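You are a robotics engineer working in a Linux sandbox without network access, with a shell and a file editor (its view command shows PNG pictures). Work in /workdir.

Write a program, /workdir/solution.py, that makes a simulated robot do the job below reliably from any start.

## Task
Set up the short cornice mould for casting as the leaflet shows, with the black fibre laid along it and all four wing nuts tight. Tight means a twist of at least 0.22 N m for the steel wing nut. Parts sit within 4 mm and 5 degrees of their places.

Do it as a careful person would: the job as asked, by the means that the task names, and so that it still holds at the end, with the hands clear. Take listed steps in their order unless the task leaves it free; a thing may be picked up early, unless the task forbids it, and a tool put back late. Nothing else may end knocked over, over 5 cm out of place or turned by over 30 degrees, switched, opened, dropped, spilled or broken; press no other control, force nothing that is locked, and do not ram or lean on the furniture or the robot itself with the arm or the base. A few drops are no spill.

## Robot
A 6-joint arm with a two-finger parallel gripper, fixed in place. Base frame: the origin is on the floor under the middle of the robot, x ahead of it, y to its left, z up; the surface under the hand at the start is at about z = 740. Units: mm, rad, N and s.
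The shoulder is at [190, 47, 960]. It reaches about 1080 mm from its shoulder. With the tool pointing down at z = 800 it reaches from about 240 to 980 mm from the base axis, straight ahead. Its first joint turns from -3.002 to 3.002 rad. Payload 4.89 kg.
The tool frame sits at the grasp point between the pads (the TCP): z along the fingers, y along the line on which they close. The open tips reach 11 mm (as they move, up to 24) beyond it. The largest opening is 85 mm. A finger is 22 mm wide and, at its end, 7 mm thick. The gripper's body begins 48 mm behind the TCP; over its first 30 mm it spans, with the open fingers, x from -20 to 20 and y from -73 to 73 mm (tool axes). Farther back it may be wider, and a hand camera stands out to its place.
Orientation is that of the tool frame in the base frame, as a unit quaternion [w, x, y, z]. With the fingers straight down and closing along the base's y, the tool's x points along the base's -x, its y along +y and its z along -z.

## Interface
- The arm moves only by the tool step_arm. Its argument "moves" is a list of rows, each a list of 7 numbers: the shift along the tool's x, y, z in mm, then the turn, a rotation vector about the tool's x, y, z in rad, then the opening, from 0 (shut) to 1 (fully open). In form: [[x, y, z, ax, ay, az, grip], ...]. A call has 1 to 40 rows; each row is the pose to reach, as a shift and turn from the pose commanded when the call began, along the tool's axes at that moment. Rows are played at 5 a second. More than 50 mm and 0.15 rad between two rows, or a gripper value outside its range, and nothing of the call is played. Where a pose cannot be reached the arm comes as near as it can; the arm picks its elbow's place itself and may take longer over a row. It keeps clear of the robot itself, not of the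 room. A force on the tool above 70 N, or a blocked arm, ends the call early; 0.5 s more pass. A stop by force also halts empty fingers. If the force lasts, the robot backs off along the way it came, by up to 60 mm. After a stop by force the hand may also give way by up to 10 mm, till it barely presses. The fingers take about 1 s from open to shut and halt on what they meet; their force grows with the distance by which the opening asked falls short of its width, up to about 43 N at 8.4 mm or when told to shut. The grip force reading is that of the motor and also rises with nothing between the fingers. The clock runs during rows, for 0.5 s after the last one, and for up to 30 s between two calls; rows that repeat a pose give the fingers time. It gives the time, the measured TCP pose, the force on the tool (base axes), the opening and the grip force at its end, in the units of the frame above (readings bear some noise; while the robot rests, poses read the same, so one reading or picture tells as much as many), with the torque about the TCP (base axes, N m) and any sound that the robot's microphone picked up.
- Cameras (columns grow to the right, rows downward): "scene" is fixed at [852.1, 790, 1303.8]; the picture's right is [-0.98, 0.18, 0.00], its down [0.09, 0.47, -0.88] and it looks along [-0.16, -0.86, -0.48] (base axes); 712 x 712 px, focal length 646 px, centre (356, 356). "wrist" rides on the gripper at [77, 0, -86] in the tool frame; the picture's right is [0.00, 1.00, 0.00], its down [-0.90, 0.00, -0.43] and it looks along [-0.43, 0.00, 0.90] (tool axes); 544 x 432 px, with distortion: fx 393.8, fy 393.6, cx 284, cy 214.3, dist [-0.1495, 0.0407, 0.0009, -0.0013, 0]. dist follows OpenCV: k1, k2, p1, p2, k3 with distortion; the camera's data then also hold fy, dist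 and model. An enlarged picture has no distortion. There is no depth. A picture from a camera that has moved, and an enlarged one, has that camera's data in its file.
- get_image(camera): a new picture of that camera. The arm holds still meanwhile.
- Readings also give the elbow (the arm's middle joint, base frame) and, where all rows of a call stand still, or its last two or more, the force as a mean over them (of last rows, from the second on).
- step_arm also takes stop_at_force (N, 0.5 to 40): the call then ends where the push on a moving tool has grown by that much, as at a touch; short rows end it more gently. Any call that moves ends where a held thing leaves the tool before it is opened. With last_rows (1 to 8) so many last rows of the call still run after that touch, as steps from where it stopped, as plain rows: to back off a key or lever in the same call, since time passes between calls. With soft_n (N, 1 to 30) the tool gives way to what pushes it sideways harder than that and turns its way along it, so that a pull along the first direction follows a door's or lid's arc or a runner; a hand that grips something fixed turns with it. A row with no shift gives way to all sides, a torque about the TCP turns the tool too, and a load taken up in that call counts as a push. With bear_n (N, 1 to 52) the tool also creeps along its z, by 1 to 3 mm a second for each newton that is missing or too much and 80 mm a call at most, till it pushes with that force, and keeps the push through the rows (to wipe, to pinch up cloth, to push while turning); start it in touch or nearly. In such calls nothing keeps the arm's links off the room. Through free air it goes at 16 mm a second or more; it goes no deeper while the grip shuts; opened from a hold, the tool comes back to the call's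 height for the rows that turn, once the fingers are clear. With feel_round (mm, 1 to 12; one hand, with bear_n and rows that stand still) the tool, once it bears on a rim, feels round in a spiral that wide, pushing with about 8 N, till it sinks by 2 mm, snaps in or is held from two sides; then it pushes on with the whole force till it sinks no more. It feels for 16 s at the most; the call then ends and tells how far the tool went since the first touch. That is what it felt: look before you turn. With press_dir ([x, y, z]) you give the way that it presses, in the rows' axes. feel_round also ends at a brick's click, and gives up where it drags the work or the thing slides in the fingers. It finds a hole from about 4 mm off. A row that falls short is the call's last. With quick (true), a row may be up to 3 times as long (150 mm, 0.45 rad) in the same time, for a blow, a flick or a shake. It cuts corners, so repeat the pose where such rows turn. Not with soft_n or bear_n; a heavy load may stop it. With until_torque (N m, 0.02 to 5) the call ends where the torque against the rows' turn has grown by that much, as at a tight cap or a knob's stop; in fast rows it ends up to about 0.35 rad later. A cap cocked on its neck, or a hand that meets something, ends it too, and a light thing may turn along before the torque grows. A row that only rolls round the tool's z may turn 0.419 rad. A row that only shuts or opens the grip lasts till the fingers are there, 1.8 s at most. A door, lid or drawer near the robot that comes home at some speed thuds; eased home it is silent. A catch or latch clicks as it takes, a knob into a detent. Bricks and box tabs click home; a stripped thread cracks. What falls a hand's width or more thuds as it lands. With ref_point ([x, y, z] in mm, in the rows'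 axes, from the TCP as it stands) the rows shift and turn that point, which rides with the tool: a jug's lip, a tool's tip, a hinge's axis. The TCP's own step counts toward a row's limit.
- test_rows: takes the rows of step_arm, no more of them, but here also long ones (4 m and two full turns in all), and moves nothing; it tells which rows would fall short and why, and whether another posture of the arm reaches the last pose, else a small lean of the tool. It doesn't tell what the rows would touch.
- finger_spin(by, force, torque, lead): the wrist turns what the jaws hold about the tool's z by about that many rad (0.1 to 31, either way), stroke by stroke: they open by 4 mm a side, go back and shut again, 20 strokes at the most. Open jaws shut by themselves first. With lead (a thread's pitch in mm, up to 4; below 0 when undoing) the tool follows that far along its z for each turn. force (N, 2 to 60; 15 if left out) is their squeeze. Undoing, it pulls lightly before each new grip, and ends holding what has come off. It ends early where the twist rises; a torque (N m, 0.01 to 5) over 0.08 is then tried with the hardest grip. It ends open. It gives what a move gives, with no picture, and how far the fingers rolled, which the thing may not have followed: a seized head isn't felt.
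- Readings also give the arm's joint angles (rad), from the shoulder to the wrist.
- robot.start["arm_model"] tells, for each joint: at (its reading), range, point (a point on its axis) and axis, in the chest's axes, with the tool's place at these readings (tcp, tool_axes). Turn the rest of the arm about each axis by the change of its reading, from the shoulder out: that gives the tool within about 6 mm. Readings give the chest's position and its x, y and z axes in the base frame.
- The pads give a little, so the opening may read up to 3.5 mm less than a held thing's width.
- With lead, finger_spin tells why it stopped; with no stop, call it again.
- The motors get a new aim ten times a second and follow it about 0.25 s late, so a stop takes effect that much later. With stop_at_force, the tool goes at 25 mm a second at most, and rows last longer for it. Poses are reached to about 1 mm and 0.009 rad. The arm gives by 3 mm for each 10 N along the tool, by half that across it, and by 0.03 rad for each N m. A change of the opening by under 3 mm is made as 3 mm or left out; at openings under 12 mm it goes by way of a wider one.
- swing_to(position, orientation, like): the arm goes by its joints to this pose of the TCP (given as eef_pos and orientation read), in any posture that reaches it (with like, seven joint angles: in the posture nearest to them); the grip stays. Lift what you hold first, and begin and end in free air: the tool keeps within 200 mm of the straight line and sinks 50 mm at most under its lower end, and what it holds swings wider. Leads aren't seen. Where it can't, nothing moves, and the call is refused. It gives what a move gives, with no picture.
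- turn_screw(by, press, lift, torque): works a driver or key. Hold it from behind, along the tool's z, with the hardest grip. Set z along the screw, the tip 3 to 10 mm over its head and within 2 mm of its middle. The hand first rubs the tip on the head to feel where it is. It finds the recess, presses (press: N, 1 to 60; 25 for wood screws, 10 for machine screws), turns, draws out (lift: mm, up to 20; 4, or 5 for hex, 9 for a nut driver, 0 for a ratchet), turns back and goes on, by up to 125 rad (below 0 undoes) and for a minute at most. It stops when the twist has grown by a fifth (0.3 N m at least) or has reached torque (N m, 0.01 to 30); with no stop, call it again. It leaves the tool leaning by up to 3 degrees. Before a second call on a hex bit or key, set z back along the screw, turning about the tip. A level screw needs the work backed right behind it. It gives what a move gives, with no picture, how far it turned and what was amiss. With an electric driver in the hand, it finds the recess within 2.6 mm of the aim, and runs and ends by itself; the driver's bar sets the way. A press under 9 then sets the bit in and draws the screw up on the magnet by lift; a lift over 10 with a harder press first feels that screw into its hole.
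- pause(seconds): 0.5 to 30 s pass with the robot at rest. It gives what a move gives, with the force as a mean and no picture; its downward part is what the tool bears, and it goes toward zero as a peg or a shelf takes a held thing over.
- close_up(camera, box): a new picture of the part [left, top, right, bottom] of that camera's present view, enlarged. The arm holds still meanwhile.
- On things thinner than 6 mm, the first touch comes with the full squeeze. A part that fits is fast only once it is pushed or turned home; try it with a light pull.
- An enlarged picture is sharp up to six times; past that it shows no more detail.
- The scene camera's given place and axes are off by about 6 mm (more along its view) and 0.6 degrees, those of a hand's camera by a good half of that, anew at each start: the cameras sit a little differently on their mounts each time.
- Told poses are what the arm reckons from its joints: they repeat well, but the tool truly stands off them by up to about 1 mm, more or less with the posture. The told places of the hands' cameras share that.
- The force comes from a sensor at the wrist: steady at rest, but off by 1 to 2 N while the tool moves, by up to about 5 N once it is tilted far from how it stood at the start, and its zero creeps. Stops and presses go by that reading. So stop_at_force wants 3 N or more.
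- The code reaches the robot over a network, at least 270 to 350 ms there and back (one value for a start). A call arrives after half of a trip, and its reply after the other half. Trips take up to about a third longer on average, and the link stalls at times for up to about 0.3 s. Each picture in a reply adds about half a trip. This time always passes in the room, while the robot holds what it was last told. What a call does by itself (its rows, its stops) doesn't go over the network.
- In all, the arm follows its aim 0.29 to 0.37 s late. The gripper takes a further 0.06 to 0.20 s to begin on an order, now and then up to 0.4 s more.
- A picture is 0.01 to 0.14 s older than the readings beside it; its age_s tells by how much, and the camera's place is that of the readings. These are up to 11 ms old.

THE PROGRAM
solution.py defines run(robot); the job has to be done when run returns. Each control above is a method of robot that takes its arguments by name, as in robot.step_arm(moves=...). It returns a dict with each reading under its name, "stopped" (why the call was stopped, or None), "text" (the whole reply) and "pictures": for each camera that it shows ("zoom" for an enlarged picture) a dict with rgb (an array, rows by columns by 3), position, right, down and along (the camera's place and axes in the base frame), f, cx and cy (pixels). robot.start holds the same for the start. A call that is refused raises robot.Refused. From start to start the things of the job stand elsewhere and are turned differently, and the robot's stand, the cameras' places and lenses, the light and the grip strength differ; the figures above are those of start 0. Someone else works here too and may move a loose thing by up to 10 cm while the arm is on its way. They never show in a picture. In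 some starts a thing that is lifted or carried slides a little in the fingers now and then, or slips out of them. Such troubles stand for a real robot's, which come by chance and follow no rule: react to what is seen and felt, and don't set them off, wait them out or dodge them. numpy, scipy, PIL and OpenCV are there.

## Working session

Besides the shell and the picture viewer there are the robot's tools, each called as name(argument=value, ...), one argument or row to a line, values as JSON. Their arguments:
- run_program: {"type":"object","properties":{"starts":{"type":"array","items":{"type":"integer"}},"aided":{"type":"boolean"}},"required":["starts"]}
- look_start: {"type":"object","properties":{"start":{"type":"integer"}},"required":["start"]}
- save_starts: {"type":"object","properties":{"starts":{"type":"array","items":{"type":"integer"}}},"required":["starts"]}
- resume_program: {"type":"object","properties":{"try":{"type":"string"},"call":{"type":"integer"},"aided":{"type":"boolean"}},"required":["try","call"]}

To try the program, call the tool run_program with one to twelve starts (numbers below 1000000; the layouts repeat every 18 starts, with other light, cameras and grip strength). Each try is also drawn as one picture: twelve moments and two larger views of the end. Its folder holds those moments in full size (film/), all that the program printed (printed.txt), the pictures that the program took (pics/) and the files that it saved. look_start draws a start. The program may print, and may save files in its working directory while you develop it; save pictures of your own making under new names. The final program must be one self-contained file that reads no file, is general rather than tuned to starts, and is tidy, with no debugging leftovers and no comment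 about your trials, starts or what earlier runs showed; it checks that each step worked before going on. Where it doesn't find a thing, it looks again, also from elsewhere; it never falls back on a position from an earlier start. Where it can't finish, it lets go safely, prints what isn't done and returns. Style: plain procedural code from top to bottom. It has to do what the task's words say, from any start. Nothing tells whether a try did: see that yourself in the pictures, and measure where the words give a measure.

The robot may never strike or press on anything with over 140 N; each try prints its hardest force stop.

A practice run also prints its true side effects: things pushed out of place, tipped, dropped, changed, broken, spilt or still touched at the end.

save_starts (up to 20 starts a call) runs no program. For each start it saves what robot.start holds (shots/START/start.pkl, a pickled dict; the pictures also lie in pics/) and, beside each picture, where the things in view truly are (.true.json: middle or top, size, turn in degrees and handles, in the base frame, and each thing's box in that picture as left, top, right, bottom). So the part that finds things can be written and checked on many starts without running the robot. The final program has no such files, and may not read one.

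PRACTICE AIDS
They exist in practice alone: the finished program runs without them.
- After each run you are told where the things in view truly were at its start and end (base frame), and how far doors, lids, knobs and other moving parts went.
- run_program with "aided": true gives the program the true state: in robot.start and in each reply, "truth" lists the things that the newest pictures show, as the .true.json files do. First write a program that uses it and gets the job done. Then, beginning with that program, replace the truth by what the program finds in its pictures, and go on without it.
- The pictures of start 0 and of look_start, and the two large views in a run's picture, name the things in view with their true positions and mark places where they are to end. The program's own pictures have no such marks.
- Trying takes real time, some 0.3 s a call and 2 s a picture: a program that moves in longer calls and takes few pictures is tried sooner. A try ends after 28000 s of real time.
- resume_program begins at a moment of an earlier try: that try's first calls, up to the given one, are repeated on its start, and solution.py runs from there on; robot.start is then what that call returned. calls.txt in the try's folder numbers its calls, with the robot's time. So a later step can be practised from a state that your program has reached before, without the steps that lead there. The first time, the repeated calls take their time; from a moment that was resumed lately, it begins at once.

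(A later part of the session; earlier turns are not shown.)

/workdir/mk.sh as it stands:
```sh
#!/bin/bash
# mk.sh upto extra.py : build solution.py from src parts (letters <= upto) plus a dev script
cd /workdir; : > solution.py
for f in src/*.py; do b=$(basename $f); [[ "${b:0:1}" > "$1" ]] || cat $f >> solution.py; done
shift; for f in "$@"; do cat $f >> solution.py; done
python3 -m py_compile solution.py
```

```bash
cd /workdir && cat src/h_look.py src/c_fit.py
```

```text
# ---------------------------------------------------------------- looking round

SURE = {"rack": 0.45, "rule": 0.4, "lath": 0.42, "bridge": 0.35, "stop": 0.3, "wad": 0.62, "pin": 0.4, "nut": 0.65}


def new_thing(cell, kind, pose):
    thing = SimpleNamespace(kind=kind, pose=pose, placed=False, odd=False, examined=False, misses=[])
    cell.things.append(thing)
    return thing


def forget(cell, thing):
    cell.things = [other for other in cell.things if other is not thing]


def middle(thing):
    boxes = SHAPES[thing.kind]["boxes"]
    return carry(thing.pose, (boxes.min((0, 1)) + boxes.max((0, 1))) / 2)


def outer_points(thing):
    return carry(thing.pose, corners(SHAPES[thing.kind]["boxes"]).reshape(-1, 3))


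def visit(cell, target, distance, roll=None, lean=None):
    """Take the hand camera to where it sees a point; returns whether it got there."""
    tool = vantage(cell, target, distance, roll, lean)
    return tool is not None and travel(cell, tool, None if cell.held else 85)


def find_bed(cell):
    """Find the bed, and use it to learn how the hand camera really sits on its mount."""
    picture = cell.robot.start["pictures"]["scene"]
    spots = [pose[:3, 3] for _, _, pose in bed_guesses(as_view(picture, camera_frame(picture)))]
    spots += [cell.pivots[0] * (1, 1, 0) + turn(EZ * yaw) @ point(680, 0, TABLE) for yaw in (0, -0.7, 0.7, -1.4, 1.4)]
    for spot in spots:
        if visit(cell, spot, 520):
            first = look(cell)
            _, share, pose = bed_guesses(first)[0]
            if share > 0.76:
                break
    else:
        return False
    pose[2, 3] = TABLE + PLATE
    cell.bed = new_thing(cell, "bed", fit(SHAPES["bed"], pose, [first], (10, 10, 0, 0, 0, 0.1), (6, 3, 2))[0])
    cell.berth = new_thing(cell, "berth", cell.bed.pose)
    stops = list(zip(np.linspace(-2.7, 2.7, 8), (0.35, -0.2, 0, 0.35, -0.2, 0.35, 0, -0.2), (0, 2, 3, 1, 2, 0, 1, 3)))
    wide, close = [], []
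    for roll, lean, stud in stops[::-1] if cell.joints[5] > 0 else stops:
        ends = carry(cell.bed.pose, [STUDS[stud], STUDS[stud] * (1, 1, 0)])
        if visit(cell, ends[0], 190, roll, lean):
            wide.append(look(cell))
            close.append(look(cell, ends, 25))
    play_room = (4, 4, 6, 0.01, 0.01, 0.01)
    pose, _, rough = fit(SHAPES["bed"], cell.bed.pose, [first] + wide, (10, 10, 3, 0, 0, 0.1), (16, 10, 6, 3), (), play_room)
    views = [dict(view, eye=view["eye"] @ rough) for view in wide + close]
    cell.bed.pose, share, fine = fit(SHAPES["bed"], pose, views, (10, 10, 10, 0, 0, 0.1), (3, 2, 1, 0.6), (), play_room)
    cell.correction = rough @ fine
    cell.table = cell.bed.pose[2, 3] - PLATE
    print('bed', cell.bed.pose[:3, 3], np.degrees(heading(cell.bed.pose[:3, 0])), share, cell.correction[:3, 3])  #dbg
    return share > 0.7


def sweep(cell, nudge=0.0):
    """Pictures of the whole table."""
    views = []
    for x, y in ((-150, -150), (-450, -150), (-450, 130), (-170, 100), (170, 100), (450, 150), (450, -130), (150, -150)):
        if visit(cell, carry(cell.bed.pose, (x + nudge, y + nudge, -PLATE)), 400):
            views.append(look(cell))
        if y == 100 and visit(cell, carry(cell.bed.pose, (0.6 * x, 230, 120)), 380, lean=-0.2):
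            views.append(look(cell))
    return views


def gather(cell, views, grid):
    """Find whatever is still missing; returns whether all things are known."""
    for kind, count in COUNTS.items():
        while sum(thing.kind == kind for thing in cell.things) < count:
            score, share, pose = find(cell, kind, views, grid)
            print('  found', kind, round(float(score), 2), round(float(share), 2), (inverse(cell.bed.pose) @ pose)[:3, 3], 'up', pose[2, :3])  #dbg
            if score < SURE[kind] or share < 0.45:
                break
            new_thing(cell, kind, pose)
    return all(sum(thing.kind == kind for thing in cell.things) == count for kind, count in COUNTS.items())


def whole_table(cell):
    return chart(cell.bed.pose @ shift(0, 40, -PLATE), (660, 340), 2)


def survey(cell):
    """Find the leaflet and every loose thing, looking again from elsewhere for any that is missing."""
    views = []
    for nudge in (0, 60, -60):
        views += sweep(cell, nudge)
        cell.wood = wood_colour(cell.bed.pose, views)
        if cell.berth:
            pose, share = find_leaflet(cell, views)
            print('leaflet', (inverse(cell.bed.pose) @ pose)[:3, 3], share)  #dbg
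            if share > 0.7:
                forget(cell, cell.berth)
                cell.berth = None
                new_thing(cell, "leaflet", pose)
        if gather(cell, views, whole_table(cell)):
            return


def orbit(cell, target, distance, points=None, margin=0):
    """Pictures of a spot from three sides, enlarged to some points if any are given."""
    rolls = (2.1, 0, -2.1) if cell.joints[5] > 0 else (-2.1, 0, 2.1)
    return [look(cell, points, margin) for roll in rolls if visit(cell, target, distance, roll, -0.2)]


def record_mould(cell):
    """Keep pictures of the mould, on which a wing nut that has fallen shows only as a change."""
    cell.before = [view for x in (-100, 100) for view in orbit(cell, carry(cell.bed.pose, (x, 0, 20)), 290)]


def mould_changes(cell, thing):
    views = [(look(cell), before) for before in cell.before if travel(cell, before["tool"], 85)]
    return [layer_of(view, novelty(view, before, cell.bed.pose[2, 3] + 25) * (0.3 + 0.7 * tint(cell, view, "nut")),
                     masks(cell, ("nut",), thing)) for view, before in views]


def searches(cell, thing):
    """Layers and grids in which to look for a thing: near where it was, on the mould, and all over the table."""
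    spot, alike = np.r_[middle(thing)[:2], cell.table], masks(cell, lookalikes(thing.kind), thing)
    known = masks(cell, SHAPES, thing) if thing.kind == "nut" else alike
    yield layers(cell, orbit(cell, spot, 380), thing.kind, known), chart(frame(spot), (280, 280), 2.5)
    if thing.kind == "nut" and cell.before:
        yield mould_changes(cell, thing), chart(cell.bed.pose @ shift(0, 0, -PLATE), (240, 140), 2.5)
    for nudge, left_out in ((0, known), (60, alike)):
        yield layers(cell, sweep(cell, nudge), thing.kind, left_out), whole_table(cell)


def sightings(cell, thing):
    """Poses at which a thing seems to lie, each looked at closely, with the share of its outline that was found."""
    length, cell.relief = np.ptp(skin(thing.kind), axis=0).max(), relief(cell, thing)
    for stack, grid in searches(cell, thing):
        for guess, score in suspects(cell, thing, stack, grid) if stack else ():
            print('    suspect', (inverse(cell.bed.pose) @ guess)[:3, 3], round(float(score), 2))  #dbg
            if score < 0.33:
                break
            points = carry(guess, skin(thing.kind))
            views = orbit(cell, points.mean(0), 170 + 0.5 * length, points, 15)
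            close = layers(cell, views, thing.kind, masks(cell, lookalikes(thing.kind), thing))
            yield recognise(cell, thing, guess, stack + close, views)


def look_again(cell, thing):
    """Find a thing anew that isn't where it was, or as it was; returns whether it was found."""
    print('  look again', thing.kind)  #dbg
    rise(cell)
    best, sure = 0.0, 0.62 if thing.kind == "wad" else 0.75
    for pose, share in sightings(cell, thing):
        print('    seen', round(share, 2), (inverse(cell.bed.pose) @ pose)[:3, 3], 'up', np.round(pose[2, :3], 2).tolist(), 'yaw', round(np.degrees(heading((inverse(cell.bed.pose) @ pose)[:3, 0]))))  #dbg
        if share > best:
            best, found = share, pose
        if best > sure:
            break
    if best < 0.8 * sure:
        forget(cell, thing)
        return False
    thing.pose, thing.odd, thing.examined = levelled(thing.kind, found), True, True
    return True


def levelled(kind, pose):
    """The pose set straight, where it is nearly so."""
    up = pose[:3, np.argmax(abs(pose[2, :3]))]
    slant = np.cross(up * np.sign(up[2]), EZ)
    if np.linalg.norm(slant) > {"wad": 0.15, "nut": 0.06, "pin": 0.03}.get(kind, 0.012):
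        return pose
    centre = frame(carry(pose, skin(kind).mean(0)))
    return centre @ frame(axes=turn(slant)) @ inverse(centre) @ pose


def rise(cell):
    """Lift the hand, and what it holds, above all that stands on the table."""
    height, others = max(0, cell.table + CRUISE + 10 - lowest(carried(cell, cell.aim, cell.width))), surroundings(cell)
    while height < 120 and gap(carried(cell, moved(cell.aim, height * EZ), cell.width), others) < 10:
        height += 10
    if height > 1:
        go(cell, above(cell, cell.aim, height), step=25)


def presence(cell, thing, view):
    """How far a picture shows a thing's colour where it should be; None if that spot is out of sight."""
    boxes = SHAPES[thing.kind]["boxes"]
    shares = np.linspace(0.15, 0.85, 9)[:, None, None]
    centres, lengths = boxes.mean(1), (boxes[:, 1] - boxes[:, 0]) * EX
    points = carry(thing.pose, (centres + (shares - 0.5) * lengths).reshape(-1, 3))
    pixels, depth = project(view, points)
    seen = in_picture(view, pixels, 4) & (depth > 30)
    for pose, solid, grow in view["blockers"] + blockers(cell, thing):
        back = inverse(pose)
        seen &= ~hidden(carry(back, view["eye"][:3, 3]), carry(back, points), solid, grow + 1)
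    if seen.sum() < max(4, 0.2 * len(points)):
        return None
    blur = int(4 * view["f"] / depth.mean()) + 1
    return sample(cv2.dilate(tint(cell, view, thing.kind), np.ones((blur, blur))), pixels[seen]).mean()


def strays(cell, view, target):
    """The loose things round a target that a picture shows not to be where they were."""
    near = [thing for thing in cell.things if thing.kind in COUNTS and not thing.placed and not thing.examined
            and gap(bulk(thing), solids(frame(middle(target)), box(1, 1, 1)[None]), 200) < 170]
    levels = [(presence(cell, thing, view), thing) for thing in near]
    print('    presence', [(t.kind, round(float(v), 2)) for v, t in levels if v is not None and v < 0.6])  #dbg
    return [thing for level, thing in levels if level is not None and level < 0.25]


def refit(cell, thing, views):
    """Measure a thing that lies loose; returns whether the pictures show it as it was."""
    pose, share = settle(cell, thing.kind, thing.pose, views, (6, 3, 2, 1), thing)
    if thing.kind == "pin":
        free, better, _ = fit(SHAPES["pin"], thing.pose, views, (3, 3, 3, 0.1, 0.1, 0.1), (5, 3, 2, 1), blockers(cell, thing))
        if better > share + 0.08:
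            pose, share = free, better
    print('    refit', thing.kind, round(share, 2), (inverse(thing.pose) @ pose)[:3, 3], 1000 * turn_of(inverse(thing.pose) @ pose))  #dbg
    if share > (0.65 if thing.kind == "wad" else 0.79):
        thing.pose = pose
        return True
    return thing.examined and share > 0.4 and apart(pose, thing.pose)[0] < 3


def sight_held(cell, view):
    """The pose in which a picture shows the held thing, which may have slid or swung between the pads."""
    thing, closing = cell.held, abs(cell.grasp[:3, 1])
    form = SHAPES[thing.kind]
    if thing.kind == "wad" and closing[1] > 0.9:
        form = dict(form, body=form["body"] * (1, min(1, (cell.width + 2.5) / 42), 1))
    expected = cell.tool @ inverse(cell.grasp)
    expected = moved(expected, cell.depth_error * unit(expected[:3, 3] - view["eye"][:3, 3]))
    give = np.r_[0.6 + 4 * (1 - closing), 0.015 + 0.1 * closing + 0.15 * EZ * (thing.kind == "wad")]
    pose, share, _ = fit(form, expected, [view], give * 0.4, (2, 1, 0.6))
    pads = cell.tool @ shift(0, 0, tip(cell.width) - 10)
    for swing, reach in ((0, 4), (0, 9), (-0.12, 6), (0.12, 6), (-0.25, 6), (0.25, 6), (-0.4, 6), (0.4, 6)):
        if share < 0.85:
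            start = pads @ spin(EY, swing) @ inverse(pads) @ expected
            slid, better, _ = fit(form, start, [view], give, (reach, reach * 0.6, 2, 1, 0.6))
            if better > share + 0.07:
                pose, share = slid, better
    print('    in hand', thing.kind, round(share, 2), (inverse(expected) @ pose)[:3, 3], 1000 * turn_of(inverse(expected) @ pose), 'w', cell.width)  #dbg
    if apart(pose, expected)[0] > 2.6 or apart(pose, expected)[1] > 0.05: print('    SLID', thing.kind, cell.robot.n, round(share, 2), (pose - expected)[:3, 3], 1000 * turn_of(inverse(expected) @ pose))  #dbg
    return pose if share > 0.45 else expected


def learn_depth(cell):
    """One picture tells a small thing's distance poorly: learn its error while the thing still rests."""
    cell.depth_error = 0.0
    if cell.held.kind in ("nut", "pin", "wad"):
        view = look(cell, outer_points(cell.held), 14)
        eye, resting_at = view["eye"][:3, 3], (cell.tool @ inverse(cell.grasp))[:3, 3]
        for _ in range(2):
            cell.depth_error = np.linalg.norm(sight_held(cell, view)[:3, 3] - eye) - np.linalg.norm(resting_at - eye)
        print('    depth error', cell.depth_error)  #dbg


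def measure_grasp(cell, view=None):
    """Measure how the thing sits in the fingers."""
    thing = cell.held
    view = view or look(cell, outer_points(thing), 14)
    pose = sight_held(cell, view)
    thing.pose = moved(pose, -cell.depth_error * unit(pose[:3, 3] - view["eye"][:3, 3]))
    cell.grasp = inverse(thing.pose) @ cell.tool

# ---------------------------------------------------------------- fitting shapes to pictures

def project(view, points):
    """Pixels and depths of points given in the base frame."""
    local = carry(inverse(view["eye"]), points)
    depth = np.maximum(local[..., 2:], 1.0)
    return local[..., :2] / depth * view["f"] + view["centre"], local[..., 2]


def rays(view, pixels):
    flat = (np.asarray(pixels, float) - view["centre"]) / view["f"]
    return np.concatenate([flat, np.ones_like(flat[..., :1])], -1) @ view["eye"][:3, :3].T


def on_level(view, pixels, z):
    way, eye = rays(view, pixels), view["eye"][:3, 3]
    return eye + way * (z - eye[2]) / np.minimum(way[..., 2:], -1e-3)


def in_picture(view, pixels, margin=0):
    size = np.array(view["rgb"].shape[1::-1]) - 1
    return np.all((pixels >= margin) & (pixels <= size - margin), axis=-1)


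def sample(image, pixels):
    grid = pixels.reshape(len(pixels), -1, 2).astype(np.float32)
    values = cv2.remap(image, grid, None, cv2.INTER_LINEAR, borderMode=cv2.BORDER_REPLICATE)
    return values.reshape(pixels.shape[:-1] + image.shape[2:])


def hidden(eye, points, boxes, grow=0.0):
    """Which points have one of the boxes between them and the eye."""
    if not len(boxes):
        return np.zeros(len(points), bool)
    way = (points - eye)[:, None, None, :]
    way = np.where(abs(way) < 1e-9, 1e-9, way)
    t = (boxes + np.array([[-grow], [grow]]) - eye) / way
    enter, leave = t.min(2).max(2), t.max(2).min(2)
    return ((enter < leave) & (enter < 1) & (leave > 0)).any(1)


def outline(form, eye, spacing):
    """Points and directions along the edges of a shape that an eye sees."""
    points, ways = [np.zeros((0, 3))], [np.zeros((0, 3))]

    def line(a, b, gap):
        count = max(2, int(np.linalg.norm(b - a) / gap))
        points.append(a + np.outer((np.arange(count) + 0.5) / count, b - a))
        ways.append(np.tile(unit(b - a), (count, 1)))

    for a, b, one, other in form["edges"]:
        if max(one @ (eye - a), other @ (eye - a)) > 0:
            line(a, b, spacing * np.clip(np.linalg.norm(b - a) / 40, 0.4, 1.5))
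    for centre, axis, radius, hollow in form["rings"]:
        angles = np.arange(24) * np.pi / 12
        first = unit(np.cross(axis, (0.6, 0.8, 0.0)))
        spokes = np.outer(np.cos(angles), first) + np.outer(np.sin(angles), np.cross(axis, first))
        sight = unit(eye - centre)
        seen = np.full(24, axis @ sight > 0.15) | ((spokes @ sight > 0.15) & (not hollow))
        points.append(centre + radius * spokes[seen])
        ways.append(np.cross(axis, spokes[seen]))
    for a, b, ra, rb in form["cones"]:
        side = np.cross(unit(b - a), unit(eye - a))
        if np.linalg.norm(side) > 0.15:
            for sign in SIDES:
                line(a + sign * ra * unit(side), b + sign * rb * unit(side), spacing * 0.6)
    if len(form["body"]):
        sights = unit(form["body"] - eye)
        across = np.linalg.svd(sights)[2]
        flat = sights @ across[1:].T / (sights @ across[:1].T)
        rim = form["body"][cv2.convexHull(flat.astype(np.float32), returnPoints=False)[:, 0]]
        for a, b in zip(rim, np.roll(rim, -1, 0)):
            line(a, b, spacing)
        return np.vstack(points), np.vstack(ways)
    points, ways = np.vstack(points), np.vstack(ways)
    seen = ~hidden(eye, points + 2 * unit(eye - points), form["boxes"], -0.3)
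    return points[seen], ways[seen]


def find_edges(form, pose, view, reach, blockers):
    """For points on a shape's outline: the strongest colour steps within reach (mm) across it."""
    eye = view["eye"][:3, 3]
    local = carry(inverse(pose), eye)
    points, ways = outline(form, local, np.clip(10 * np.linalg.norm(local) / view["f"], 1.5, 6))
    world = carry(pose, points)
    pixels, depth = project(view, world)
    along = project(view, carry(pose, points + 0.1 * ways))[0] - pixels
    scale = view["f"] / np.maximum(depth, 1)
    keep = (depth > 30) & in_picture(view, pixels, 5) & (np.linalg.norm(along, axis=1) > 0.015 * scale)
    for place, boxes, grow in blockers + view["blockers"]:
        back = inverse(place)
        keep[keep] = ~hidden(carry(back, eye), carry(back, world[keep]), boxes, grow)
    if keep.sum() < 3:
        return None
    points, pixels, scale, along = points[keep], pixels[keep], scale[keep], unit(along[keep])
    across = along[:, ::-1] * (1, -1)
    pitch = np.maximum(reach * scale / 14, 0.5)
    steps = pitch[:, None] * np.arange(-17, 18)
    spots = pixels[:, None] + steps[..., None] * across[:, None]
    colours = sum(sample(view["soft"], spots + k * along[:, None]) for k in (-3, -1.5, 0, 1.5, 3)) / 5
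    slope = np.linalg.norm(colours[:, 2:] - colours[:, :-2], axis=2) / np.minimum(2 * pitch[:, None], 3)
    left, middle, right = slope[:, :-2], slope[:, 1:-1], slope[:, 2:]
    peaks = np.where((middle > left) & (middle >= right), middle, 0)
    offsets = steps[:, 2:-2] + pitch[:, None] * 0.5 * (left - right) / np.minimum(left - 2 * middle + right, -1e-6)
    order = np.argsort(-peaks, axis=1)[:, :4]
    peaks, offsets = np.take_along_axis(peaks, order, 1), np.take_along_axis(offsets, order, 1)
    strength = peaks ** 2 / (peaks ** 2 + EDGE_STEP ** 2) * np.sqrt(peaks / (peaks[:, :1] + 1e-6))
    return {"view": view, "points": points, "across": across, "scale": scale, "strength": strength,
            "found": np.sum(pixels * across, 1)[:, None] + offsets}


EDGE_STEP = 3.0


def edge_terms(edge, pose, mount):
    """Misses (mm) of the found steps, and their slopes by the pose and by the camera's mount."""
    view = edge["view"]
    relative = inverse(view["eye"] @ mount) @ pose
    local = carry(relative, edge["points"])
    flat = local[:, :2] / local[:, 2:]
    place = np.sum((flat * view["f"] + view["centre"]) * edge["across"], 1)
    slope = np.c_[edge["across"], -np.sum(flat * edge["across"], 1)]
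    own = slope @ relative[:3, :3]
    rows = np.c_[own, np.cross(edge["points"], own), -slope, -np.cross(local, slope)]
    return (edge["found"] - place[:, None]) / edge["scale"][:, None], rows


def fit(form, pose, views, give, reaches=(4, 2, 1), blockers=(), mount_give=None, axes=None):
    """Fit a shape's edges to pictures.

    give is how far the pose may be off: three shifts and three turns, along its own axes or along those given.
    Returns the pose, the share of the outline that was found, and a correction of the
    camera's mount (where mount_give allows one).
    """
    give = np.maximum(np.r_[give, np.zeros(6) if mount_give is None else mount_give], 1e-5)
    basis = np.eye(12)
    if axes is not None:
        basis[:3, :3] = basis[3:6, 3:6] = axes.T @ pose[:3, :3]
    stiffness = basis.T @ np.diag(give ** -2) @ basis
    total, mount, share = np.zeros(12), np.eye(4), 0.0
    for reach in reaches:
        edges = [find_edges(form, pose, dict(view, eye=view["eye"] @ mount), reach, list(blockers))
                 for view in views]
        edges = [dict(edge, view=view) for edge, view in zip(edges, views) if edge]
        if not edges:
            return pose, 0.0, mount
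        strength = np.vstack([edge["strength"] for edge in edges])
        pixel = 1 / np.concatenate([edge["scale"] for edge in edges])[:, None]
        for spread in reach * np.array([0.6, 0.5, 0.4, 0.3, 0.25, 0.2, 0.2]):
            misses, rows = (np.vstack(part) for part in zip(*[edge_terms(e, pose, mount) for e in edges]))
            weight = strength * np.exp(-0.5 * misses ** 2 / (spread ** 2 + (0.6 * pixel) ** 2))
            weight = weight / (weight.sum(1, keepdims=True) + 0.3) / (0.5 ** 2 + pixel ** 2)
            normal = rows.T @ (rows * weight.sum(1, keepdims=True)) + stiffness
            step = np.linalg.solve(normal, rows.T @ np.sum(weight * misses, 1) - stiffness @ total)
            total += step
            pose = pose @ frame(step[:3], turn(step[3:6]))
            mount = mount @ frame(step[6:9], turn(step[9:]))
        share = np.mean(((abs(misses) < 0.35 + pixel) & (strength > 0.25)).any(1))
    return pose, share, mount
```

```bash
cd /workdir && cat src/e_find.py; cat lg.sh; cat t27.py
```

```text
# ---------------------------------------------------------------- finding things in pictures

COUNTS = {"rack": 1, "rule": 2, "lath": 2, "bridge": 2, "stop": 2, "wad": 3, "pin": 4, "nut": 4}


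def ramp(value, low, high):
    return np.clip((value - low) / (high - low), 0, 1)


def tint(cell, view, kind):
    """How much each pixel has the colour of a kind of thing, from 0 to 1; the table is the yardstick."""
    logs = np.log(view["soft"] + 4) - cell.wood
    light = logs[..., 1]
    red, blue = logs[..., 0] - light, logs[..., 2] - light
    warmth = red + 0.9 * blue
    if kind == "rule":
        return ramp(red, -0.28, -0.42) * ramp(blue, 0.26, 0.18)
    if kind == "bridge":
        return ramp(red, -0.26, -0.34) * ramp(blue, 0.3, 0.4)
    if kind == "stop":
        return ramp(warmth, 0.08, 0.22)
    if kind == "pin":
        return ramp(blue + 0.5 * red - 0.15 * np.clip(light, -1, 1), -0.34, -0.48) * ramp(red, -0.45, -0.35)
    if kind in ("lath", "rack"):
        return ramp(warmth - 0.2 * np.clip(light, 0, 1), -0.08, -0.17) * ramp(red, -0.3, -0.22) * ramp(blue, 0.24, 0.18)
    if kind == "wad":
        return ramp(np.hypot(red + 0.27, blue - 0.29), 0.22, 0.1) * ramp(light, -0.45, -0.75)
    if kind == "nut":
        return ramp(abs(blue - red - 0.56), 0.43, 0.23) * ramp(abs(red + 0.93 * blue), 0.19, 0.11)
    return ramp(logs[..., 2], 0.35, 0.6)


def covered(view, pose, boxes, grow=0.0):
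    """The pixels on which some boxes lie."""
    mask = np.zeros(view["rgb"].shape[:2], np.uint8)
    shares = np.linspace(0, 1, 7)[:, None, None, None]
    for points in corners(boxes + np.array([[-grow], [grow]])):
        pixels, depth = project(view, carry(pose, points[:, None] * shares + points[None] * (1 - shares)))
        if (depth > 20).any():
            cv2.fillConvexPoly(mask, cv2.convexHull(np.round(pixels[depth > 20]).astype(np.int32)), 1)
    return mask > 0


def layer_of(view, evidence, known):
    """A view with its evidence, and with the pixels that are free of the fingers and of known things."""
    taken = np.zeros(view["rgb"].shape[:2], bool)
    for pose, boxes, grow in view["blockers"] + known:
        taken |= covered(view, pose, boxes, grow)
    return view, np.dstack([evidence, ~taken]).astype(np.float32)


def layers(cell, views, kind, known):
    """The layers of a kind's tint. Grey areas that are too wide for a wing nut are left out."""
    stack = []
    for view in views:
        evidence = tint(cell, view, kind)
        if kind == "nut":
            size = int(26 * view["f"] * -view["eye"][2, 2] / (view["eye"][2, 3] - cell.table)) | 1
            wide = cv2.morphologyEx(cv2.blur(evidence, (3, 3)), cv2.MORPH_OPEN, np.ones((size, size)))
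            evidence = np.maximum(0, evidence - cv2.dilate(wide, np.ones((5, 5))))
        stack.append(layer_of(view, evidence, known))
    return stack


def novelty(view, before, level):
    """How much each pixel differs from an earlier picture that was taken from nearly the same place."""
    pixels = np.indices(view["rgb"].shape[:2])[::-1].transpose(1, 2, 0)
    earlier = sample(before["soft"], project(before, on_level(view, pixels, level))[0])
    change = np.log((view["soft"] + 10) / (earlier + 10))
    return ramp(abs(change - np.median(change, (0, 1))).max(2), 0.06, 0.2)


def support(stack, points):
    """The mean tint at points, over the views that see them; few views count for less."""
    total, weights = 0, 0.35
    for view, layer in stack:
        pixels, depth = project(view, points)
        values = sample(layer, np.clip(pixels, -9, 999))
        weight = values[..., 1] * in_picture(view, pixels) * (depth > 30)
        total, weights = total + weight * values[..., 0], weights + weight
    return total / weights


def chart(place, half, pitch):
    """A level grid of points round a pose."""
    x, y = (np.arange(-h, h + 0.1, pitch) for h in half)
    points = np.stack(np.broadcast_arrays(x[None], y[:, None], 0.0), -1)
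    return SimpleNamespace(place=place, pitch=pitch, points=carry(place, points))


def footprint(grid, stack, levels, doubt=0.05):
    """For each grid point, how well the column over it has the tint at all these heights."""
    total, weights = 0, doubt
    for view, layer in stack:
        back, plans = inverse(view["eye"]), []
        lens = np.array([[view["f"], 0, view["centre"][0]], [0, view["f"], view["centre"][1]], [0, 0, 1]])
        for level in levels:
            columns = np.c_[back[:3, :3] @ grid.place[:3, :2] * grid.pitch, carry(back, grid.points[0, 0] + level * EZ)]
            plans.append(cv2.warpPerspective(layer, lens @ columns, grid.points.shape[1::-1],
                                             flags=cv2.INTER_LINEAR | cv2.WARP_INVERSE_MAP))
        plan = np.min(plans, 0)
        total, weights = total + plan[..., 0] * plan[..., 1], weights + plan[..., 1]
    return (total / weights).astype(np.float32)


def patches(grid, evidence, polygon, band, angles):
    """Score, for each grid point, the best turn of a polygon with evidence inside and none round it."""
    best, turns = np.full(evidence.shape, -9, np.float32), np.zeros(evidence.shape, np.float32)
    polygon = np.array(polygon, float)
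    reach = int((np.linalg.norm(polygon, axis=1).max() + band) / grid.pitch) + 2
    for angle in angles:
        drawn = np.zeros((2 * reach + 1,) * 2, np.uint8)
        spots = polygon @ turn(EZ * angle)[:2, :2].T / grid.pitch + reach
        cv2.fillPoly(drawn, [np.round(spots * 16).astype(np.int32)], 1, shift=4)
        inside = ramp(cv2.distanceTransform(drawn, cv2.DIST_L2, 3), 0.3, 1.9)
        outside = cv2.distanceTransform(1 - drawn, cv2.DIST_L2, 3) * grid.pitch
        round_it = (outside > 0) & (outside <= band)
        kernel = inside / inside.sum() - 0.7 * round_it / round_it.sum()
        score = cv2.filter2D(evidence, -1, kernel.astype(np.float32), borderType=cv2.BORDER_CONSTANT)
        turns[score > best] = angle
        best = np.maximum(best, score)
    return best, turns


def peaks(grid, scores, turns, count, spacing):
    """The poses and scores of the highest peaks."""
    scores, found = scores.copy(), []
    for _ in range(count):
        spot = np.unravel_index(scores.argmax(), scores.shape)
        found.append((frame(grid.points[spot], grid.place[:3, :3]) @ spin(EZ, turns[spot]), scores[spot]))
        scores[np.linalg.norm(grid.points - grid.points[spot], axis=-1) < spacing] = -9
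    return found


def bed_guesses(view):
    """Poses at which the picture shows something like the bed with its pale core, the best first."""
    grid = chart(shift(450, 0, TABLE + PLATE + 22), (700, 1000), 5)
    pixels, depth = project(view, grid.points)
    radius = np.linalg.norm(grid.points[..., :2], axis=-1)
    seen = in_picture(view, pixels) & (depth > 100)
    blue = sample(view["soft"], pixels)[..., 2]
    pale = np.where(seen, blue / np.percentile(np.r_[blue[seen], 1], 99), 1.1).astype(np.float32) ** 2
    disc = cv2.getStructuringElement(cv2.MORPH_ELLIPSE, (41, 41))
    evidence = np.clip(pale - cv2.morphologyEx(cv2.blur(pale, (3, 3)), cv2.MORPH_OPEN, disc), 0, 1) * seen
    scores, turns = patches(grid, evidence.astype(np.float32), rectangle(150, 55), 30, np.arange(36) * np.pi / 36)
    scores[(radius < 350) | (radius > 1050)] = -9
    guesses = []
    for pose, score in peaks(grid, scores, turns, 5, 70):
        pose = moved(pose, -22 * EZ) @ spin(EZ, np.pi * (pose[:3, 1] @ (pose[:3, 3] * (1, 1, 0)) < 0))
        pose, share, _ = max((fit(SHAPES["bed"], pose, [view], (20, 20, 5, 0, 0, 0.1), reaches)
                              for reaches in ((25, 12, 6), (12, 6, 6))), key=lambda option: option[1])
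        guesses.append((score, share, pose))
    return sorted(guesses, key=lambda guess: -guess[1] - guess[0])[:3]


def wood_colour(bed, views):
    """The table's colour (as logarithms): the commonest one round the bed."""
    points = chart(bed @ shift(0, 0, -PLATE), (500, 240), 20).points.reshape(-1, 3)
    points = points[abs(carry(inverse(bed), points)[:, 0]) > 230]
    colours = []
    for view in views:
        pixels, depth = project(view, points)
        colours.append(sample(view["soft"], np.clip(pixels, -9, 999))[in_picture(view, pixels) & (depth > 100)])
    logs = np.log(np.vstack(colours) + 4)
    middle = np.median(logs, 0)
    for reach in (0.3, 0.2):
        middle = np.median(logs[np.linalg.norm(logs - middle, axis=1) < reach], 0)
    return middle.astype(np.float32)


def blockers(cell, *but):
    return [(thing.pose, SHAPES[thing.kind]["boxes"], 1.0) for thing in cell.things
            if not any(thing is other for other in but)]


def find_leaflet(cell, views):
    """The leaflet's pose, from its pale margin against what lies round it, and how well it fits."""
    def margin(inset):
        return [point(x, 0, 6) + inset * SLOPE for x in np.linspace(-190, 190, 8)] + [
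            point(side * (210 - inset), 0, 6) + up * SLOPE for side in SIDES for up in np.linspace(20, 280, 6)]

    stack = layers(cell, views, "leaflet", [])
    offsets = chart(cell.bed.pose @ shift(0, 220, -PLATE), (300, 100), 8).points.reshape(-1, 1, 3)
    options = []
    for yaw in np.linspace(-0.4, 0.4, 21):
        axes = (cell.bed.pose @ spin(EZ, yaw))[:3, :3]
        score = (support(stack, offsets + margin(6) @ axes.T) - support(stack, offsets + margin(-10) @ axes.T)).mean(1)
        options.append((score.max(), frame(offsets[score.argmax(), 0], axes)))
    pose = max(options, key=lambda option: option[0])[1]
    return fit(SHAPES["leaflet"], pose, views, (10, 10, 0, 0, 0, 0.05), (12, 6, 3))[:2]


def resting(kind, way):
    """A thing that is turned in some way, on the table round the origin, and its size as it lies."""
    points = carry(way, corners(SHAPES[kind]["boxes"]).reshape(-1, 3))
    low, high = points.min(0), points.max(0)
    return frame(-(low + high) * (0.5, 0.5, 0) - low * EZ) @ way, high - low


def plan_view(kind):
    """A thing as it is laid out: its pose, its outline from above, and heights at which it fills that outline."""
    rest, size = resting(kind, spin(EX, np.pi / 2 * (kind == "nut")))
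    if kind == "wad":
        return rest, TEARDROP, (6, 11)
    if kind == "nut":
        return rest, carry(rest, [(x, 0, z) for x, z in mirrored([(7.5, 0)] + WING)])[:, :2], (7.5,)
    height = {"rule": RULE_TOP, "stop": NOTCH_Z}.get(kind, size[2])
    return rest, rectangle(*size[:2] / 2), (height * (0.65 if kind == "bridge" else 0.3), height * 0.9)


NUDGES = {"rule": [shift(x, 0, 0) for x in (0, -14, 14)],
          "stop": [shift(x, 0, 0) @ spin(EZ, yaw) for x, yaw in ((0, 0), (-6, 0), (6, 0), (0, -0.08), (0, 0.08))],
          "bridge": [shift(x, 0, 0) for x in (0, -8, 8)]}


def find_lying(cell, kind, views, grid, known):
    """The pose of the best match for a kind of thing on the table, and how sure that is."""
    rest, polygon, levels = plan_view(kind)
    count = int(np.clip(np.abs(polygon).max() / 2.2, 18, 80))
    angles = np.arange(count * (2 if kind in ("wad", "nut") else 1)) * np.pi / count
    scores, turns = patches(grid, footprint(grid, layers(cell, views, kind, known), levels), polygon, 5, angles)
    options = []
    for spot, score in peaks(grid, scores, turns, 3 if kind == "nut" else 1, 25):
        for nudge in NUDGES.get(kind, [np.eye(4)]):
            pose, share = settle(cell, kind, spot @ nudge @ rest, views, (6, 3, 2))
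            options.append((score, share, pose))
    return max(options, key=lambda option: option[0] + option[1])


def settle(cell, kind, pose, views, reaches, *but):
    """Fit a thing that keeps its height and its slant."""
    give = (4, 4, 0.4, 0.002, 0.002, 0.15)
    pose, share, _ = fit(SHAPES[kind], pose, views, give, reaches, blockers(cell, *but), axes=np.eye(3))
    return grooved(cell, pose, views, *but) if kind == "rule" else pose, share


def grooved(cell, pose, views, *but):
    """A side rule's pose, turned round if its grooves show on the other side."""
    turned = pose @ spin(EZ, np.pi)
    shares = [fit(SHAPES["grooves"], side, views, (0.7, 0.4, 0, 0, 0, 0), (1.5, 1), blockers(cell, *but))[1]
              for side in (pose, turned)]
    print('    grooves', np.round(shares, 2).tolist())  #dbg
    return turned if shares[1] > shares[0] + 0.05 else pose


def find_pin(cell, views, grid, known):
    """The pose of the best match for a pin, which may stand, lean or lie, and how sure that is."""
    stack, heads = layers(cell, views, "pin", known), []
    disc = [(6.5 * np.cos(a), 6.5 * np.sin(a)) for a in np.arange(12) * np.pi / 6]
    for level in (7.5, 15.5, 23.5, 31.5, 39.5, 47.5):
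        scores, turns = patches(grid, footprint(grid, stack, (level - 4, level + 4)), disc, 4, [0])
        spot, score = peaks(grid, scores, turns, 1, 0)[0]
        heads.append((score + 0.1 * (level == 39.5), spot[:3, 3] + level * EZ))
    score, head = max(heads, key=lambda option: option[0])
    leaning = [frame(head) @ spin(EZ, yaw) @ spin(EX, lean) @ shift(0, 0, -39.5)
               for lean in np.radians([25, 40, 55, 70, 85]) for yaw in np.arange(24) * np.pi / 12]
    shanks = np.array([carry(pose, np.outer(np.arange(2, 32, 4), EZ)) for pose in leaning])
    merits = support(stack, shanks).mean(1) - abs(shanks[:, 0, 2] - cell.table - 3) / 60
    options = []
    for pose, give, favour in ((shift(*head[:2], cell.table), (3, 3, 0.3, 0, 0, 0), 0.2),
                               (frame(head - 39.5 * EZ), (3, 3, 4, 0.02, 0.02, 0), 0.1),
                               (leaning[merits.argmax()], (3, 3, 3, 0.15, 0.15, 0), 0.0)):
        pose, share, _ = fit(SHAPES["pin"], pose, views, give, (4, 2, 1.5), blockers(cell))
        options.append((share + favour, share, pose))
    return (score, *max(options, key=lambda option: option[0])[1:])


def masks(cell, kinds, *but):
    return [(thing.pose, SHAPES[thing.kind]["boxes"], 1.5) for thing in cell.things
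            if thing.kind in kinds and not any(thing is other for other in but)]


def lookalikes(kind):
    return kind, "leaflet", *{"nut": ("bed", "wad"), "lath": ("rack",)}.get(kind, ())


def find(cell, kind, views, grid):
    """Find one more thing of a kind, beside those that are known."""
    known = masks(cell, SHAPES if kind == "nut" else lookalikes(kind))
    return find_pin(cell, views, grid, known) if kind == "pin" else find_lying(cell, kind, views, grid, known)


# ---------------------------------------------------------------- things that lie anyhow

RANDOM = np.random.default_rng(1)
SYMMETRY = {"rack": 2, "rule": 1, "stop": 2, "wad": 1, "lath": 2, "bridge": 2, "pin": 12, "nut": 2}


@functools.lru_cache(maxsize=None)
def skin(kind):
    """Points just under a thing's surface, along its edges."""
    form = SHAPES[kind]
    points = [0.92 * spot + 0.08 * form["body"].mean(0) for spot in form["body"]]
    for a, b, one, other in form["edges"]:
        count = int(np.linalg.norm(b - a) / 25) + 1
        points += [a + (k + 0.5) / count * (b - a) - 0.8 * (one + other) for k in range(count)]
    for a, b, ra, rb in form["cones"] if kind != "rule" else ():
        points += [a + share * (b - a) + (ra + share * (rb - ra) - 0.8) * (turn(EZ * k) @ EX)
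                   for share in (0.08, 0.5, 0.92) for k in np.arange(8) * np.pi / 4]
    return np.array(points)


def relief(cell, thing):
    """A map of the heights on which a thing could have come to lie: the table, and all that stands on it."""
    heights = np.full((400, 600), -300, np.float32)
    tops = [(carry(cell.bed.pose, corners(TABLE_TOP[None]))[0], cell.table)] + [
        (points, points[:, 2].max()) for pose, boxes, _ in blockers(cell, thing) for points in carry(pose, corners(boxes))]
    for points, top in sorted(tops, key=lambda pair: pair[1]):
        cv2.fillConvexPoly(heights, cv2.convexHull(map_spots(cell, points).astype(np.int32)), float(top))
    return cv2.dilate(heights, np.ones((5, 5) if thing.kind in ("nut", "pin") else (11, 11)))


TABLE_TOP = box(650, (-270, 450), 0)


def map_spots(cell, points):
    return carry(inverse(cell.bed.pose), points)[..., :2] / 2.5 + (300, 160)


def coverage(cell, stack, points, poses):
    """For each pose: the mean tint on a thing's points, less a penalty where it lies under the table or floats."""
    spots = (points @ poses[..., :3, :3].swapaxes(-1, -2) + poses[..., None, :3, 3]).reshape(-1, *points.shape)
    floating = (spots[..., 2] - sample(cell.relief, map_spots(cell, spots))).min(-1) - 3
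    sunk = cell.table - spots[..., 2].min(-1)
    return (support(stack, spots).mean(-1) - np.clip(np.maximum(floating, sunk) / 30, 0, 1)).reshape(poses.shape[:-2])


def climb(cell, stack, points, poses, strides):
    """Let each pose climb, by random steps, to where the thing's points have the most tint."""
    centre = frame(points.mean(0))
    spread = points.var(0)
    levers = np.sqrt(spread.sum() - spread)
    for stride in strides:
        steps = np.tile(np.eye(4), (40, 1, 1))
        change = RANDOM.normal(size=(39, 6)) * stride * (RANDOM.random((39, 6)) < 0.5)
        steps[1:, :3, :3], steps[1:, :3, 3] = turn(np.clip(change[:, 3:] / levers, -0.7, 0.7)), change[:, :3]
        trials = poses[:, None] @ (centre @ steps @ inverse(centre))
        scores = coverage(cell, stack, points, trials)
        poses = trials[np.arange(len(poses)), scores.argmax(1)]
    order = np.argsort(-scores.max(1))
    return poses[order], scores.max(1)[order]


def suspects(cell, thing, stack, grid):
    """Rough poses, with their scores, at which a thing may lie; the likeliest first."""
    points, levels = skin(thing.kind), np.arange(5, 110, 8)
    size = np.sort(np.ptp(points, axis=0))
    ceiling = sample(cell.relief, map_spots(cell, grid.points)) - cell.table + size[1]
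    volume = np.array([cv2.blur(footprint(grid, stack, (level,), 0.5), (3, 3)) * (level < ceiling) for level in levels])
    weights = np.clip(volume, 0.01, 1).astype(float).ravel() ** 5
    level, row, column = np.unravel_index(RANDOM.choice(len(weights), 9000, p=weights / weights.sum()), volume.shape)
    poses = np.tile(np.eye(4), (len(level), 1, 1))
    poses[:, :3, :3] = Rotation.from_quat(RANDOM.normal(size=(len(level), 4))).as_matrix()
    poses[:, :3, 3] = grid.points[row, column] + np.outer(levels[level], EZ) - poses[:, :3, :3] @ points.mean(0)
    poses = poses[np.argsort(-coverage(cell, stack, points[::2], poses))]
    poses = np.array([thing.pose, *poses[spaced(poses, points.mean(0), size[2], 8)[:48]]])
    poses, scores = climb(cell, stack, points[::2], poses, np.geomspace(size[2] / 10 + 3, 0.8, 36))
    return [(poses[k], scores[k]) for k in spaced(poses, points.mean(0), size[2], 1)[:4]]


def spaced(poses, centre, distance, most):
    """The numbers of those poses that have fewer than so many earlier ones within a distance."""
    spots, kept = poses[:1000, :3, :3] @ centre + poses[:1000, :3, 3], []
    for number, spot in enumerate(spots):
        if np.sum(np.linalg.norm(spots[kept] - spot, axis=1) < distance) < most:
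            kept.append(number)
    return kept


def recognise(cell, thing, guess, stack, views):
    """Try a thing all ways round at a rough pose; returns the pose that the pictures bear out best, and how well."""
    kind, points = thing.kind, skin(thing.kind)
    centre = frame(points.mean(0))
    if kind == "wad":
        spot = carry(guess, points.mean(0))
        ground = max(cell.table, sample(cell.relief, map_spots(cell, spot[None]))[0])
        poses = np.array([frame(np.r_[spot[:2], z + centre[2, 3]]) @ spin(EZ, yaw) @ inverse(centre)
                          for z in {cell.table, ground} for yaw in np.arange(10) * np.pi / 5])
        poses = climb(cell, stack, points, poses, np.geomspace(2.5, 0.6, 10))[0]
    else:
        ways = [spin(EZ, yaw) @ spin(EX, roll) for yaw in (0, np.pi) for roll in np.arange(12) * np.pi / 6]
        if kind in ("nut", "pin"):
            ways += [frame(axes=axes) for axes in Rotation.from_quat(RANDOM.normal(size=(60, 4))).as_matrix()]
        poses = np.array([guess @ centre @ way @ inverse(centre) for way in ways])
        poses = climb(cell, stack, points, poses, np.geomspace(6, 0.6, 24))[0]
    options, tried = [], []
    for pose in (upright(kind, pose) for pose in poses):
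        if len(tried) < 12 and all(misfit(kind, pose, other)[1] > 0.17 for other in tried):
            tried.append(pose)
            pose, share, _ = fit(SHAPES[kind], pose, views, (4, 4, 4, 0.2, 0.2, 0.2), (7, 5, 3, 2, 1)[kind != "wad":],
                                 blockers(cell, thing))
            options.append((share + 0.5 * coverage(cell, stack, points, pose[None])[0], share, pose))
    print('    recognise', thing.kind, [(round(float(o[0]), 2), round(float(o[1]), 2)) for o in options])  #dbg
    _, share, pose = max(options, key=lambda option: option[0])
    return grooved(cell, pose, views, thing) if kind == "rule" else pose, share


def upright(kind, pose):
    """A lath is the same upside down: of its two poses, the one with the top up."""
    return pose @ shift(0, 0, 20) @ spin(EX, np.pi) if kind == "lath" and pose[2, 2] < 0 else pose


def nearest_variant(kind, pose, other):
    """Of the poses in which a thing fills the same place, the one that is most like another."""
    error = inverse(pose) @ other
    yaw = np.arctan2(error[1, 0] - error[0, 1], error[0, 0] + error[1, 1])
    return pose @ spin(EZ, yaw if kind == "pin" else yaw - wrap(yaw, 2 * np.pi / SYMMETRY[kind]))


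def misfit(kind, pose, other):
    return apart(nearest_variant(kind, pose, other), other)
#!/bin/bash
# lg.sh run from to width : compact log
sed -n "/${2:-.}/,/${3:-ZZZ}/p" /workdir/runs/$1/log.txt | sed 's/  *\[pic \([0-9]*\) \]/ #\1/g; s/stopped in row/row/; s/; the commanded.*one//; s/; the commanded.*got//; s/  */ /g' | grep -v -E "presence \[\]|under |depth error" | cut -c1-${4:-150}
import glob,re,sys,numpy as np
from collections import Counter
R=sys.argv[1]
for f in sorted(glob.glob(f'runs/{R}_*/log.txt')):
    T=open(f).read()
    tw=[float(x) for x in re.findall(r'stroke .*? twist ([\d.-]+)',T) if float(x)>0]
    hub=[float(x) for x in re.findall(r'hub ([\d.]+)',T)]
    c={k:len(re.findall(k,T)) for k in ('LOST','look again','retire','not caught','fetch ','route short','drift','felt','raised','stroke')}
    print(f[9:-8],'twist',tw,'hub',hub and (min(hub),max(hub)),{k:v for k,v in c.items() if v})
```

```bash
cd /workdir && echo '{}' > cfg.json && ./mk.sh z x_dev.py && cp -r src src_035 && for s in 0 72; do ./lg.sh 034_start$s 'fetch' ZZZ 130 | head -22; echo; done
```

```text
 fetch wad True
 pick wad cost 20.6 at [-383. 149.4 -18.1] open 85.0 lean 0.0 G [ 1.1 10.4 21.9] [-0.2 -0.6 -0.8]
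 #49 refit wad 0.9 [-0.6 0.4 0.5] [-0. 0.1 20.1]
 down True [ 0.3 -0.1 -0.6] [-0.6 -0.7 1.1]
 shut 56.3 42.1 [-1.3 -0.8 3.3]
 #54 in hand wad 0.6 [-1.2 -0.8 -9.3] [ 50.5 1.9 189. ] w 56.3
 SLID wad 54 0.6 [ 1.3 -0.6 -9.3] [ 50.5 1.9 189. ]
 in hand wad 0.64 [ 0.5 0.1 -2.8] [ 74.7 -38.3 -49.6] w 56.3
 SLID wad 54 0.64 [-0.3 0.4 -2.8] [ 74.7 -38.3 -49.6]
 #57 in hand wad 0.67 [ 0. 0.2 -1. ] [ 4.1 -2.5 -51.6] w 56.3
 SLID wad 57 0.67 [-0.2 -0.1 -1. ] [ 4.1 -2.5 -51.6]
 #60 in hand wad 0.62 [ 0. 0.2 -0.6] [-1.4 -0.2 -6.8] w 56.3
 #62 in hand wad 0.69 [ 0.6 0.8 -4.8] [102.7 -24.7 -7. ] w 56.3
 SLID wad 62 0.69 [-0.9 -0.3 -4.8] [102.7 -24.7 -7. ]
 lower 0.3 [ 0.5 1.1 -0.4] [ 0.3 -0.2 1.1] [-0.1 0.1 0. ] False
== far_side_rule call 65 t=137 cpu=24
until

 fetch wad True
 pick wad cost 20.6 at [-383. 149.7 -17.9] open 85.0 lean 0.0 G [ 1.1 10.4 21.9] [-0.2 -0.6 -0.8]
 #49 refit wad 0.87 [-0.9 0.4 0.3] [-0.1 0.1 28.7]
 down True [-0.4 -0.3 -0.1] [ 0.4 -3. 1.3]
 shut 56.0 37.2 [-0.3 -3.1 3. ]
 #54 in hand wad 0.65 [-0.1 -2.3 -8.3] [ 85.4 -25.7 -69.6] w 56.0
 SLID wad 54 0.65 [ 2. 1.2 -8.3] [ 85.4 -25.7 -69.6]
 in hand wad 0.74 [-0.5 -1.9 -4.9] [ 39.2 -3.2 -41. ] w 56.0
 SLID wad 54 0.74 [ 1.8 0.6 -4.9] [ 39.2 -3.2 -41. ]
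 #57 in hand wad 0.88 [ 1.1 -0.4 -16.8] [ 33.8 -55.7 -77.5] w 56.0
 SLID wad 57 0.88 [ -0.3 1. -16.8] [ 33.8 -55.7 -77.5]
 #60 in hand wad 0.81 [ 0. -0.3 -1. ] [-4.4 -1.3 4.4] w 56.0
 #62 in hand wad 0.76 [ 0. -0. -0.4] [-3. -0.5 0.5] w 56.0
 lower 0.3 [ 0. -0.3 0.3] [ 0. -3.6 1.5] [0.3 0.1 0.2] False
== far_side_rule call 65 t=142 cpu=24
until
```

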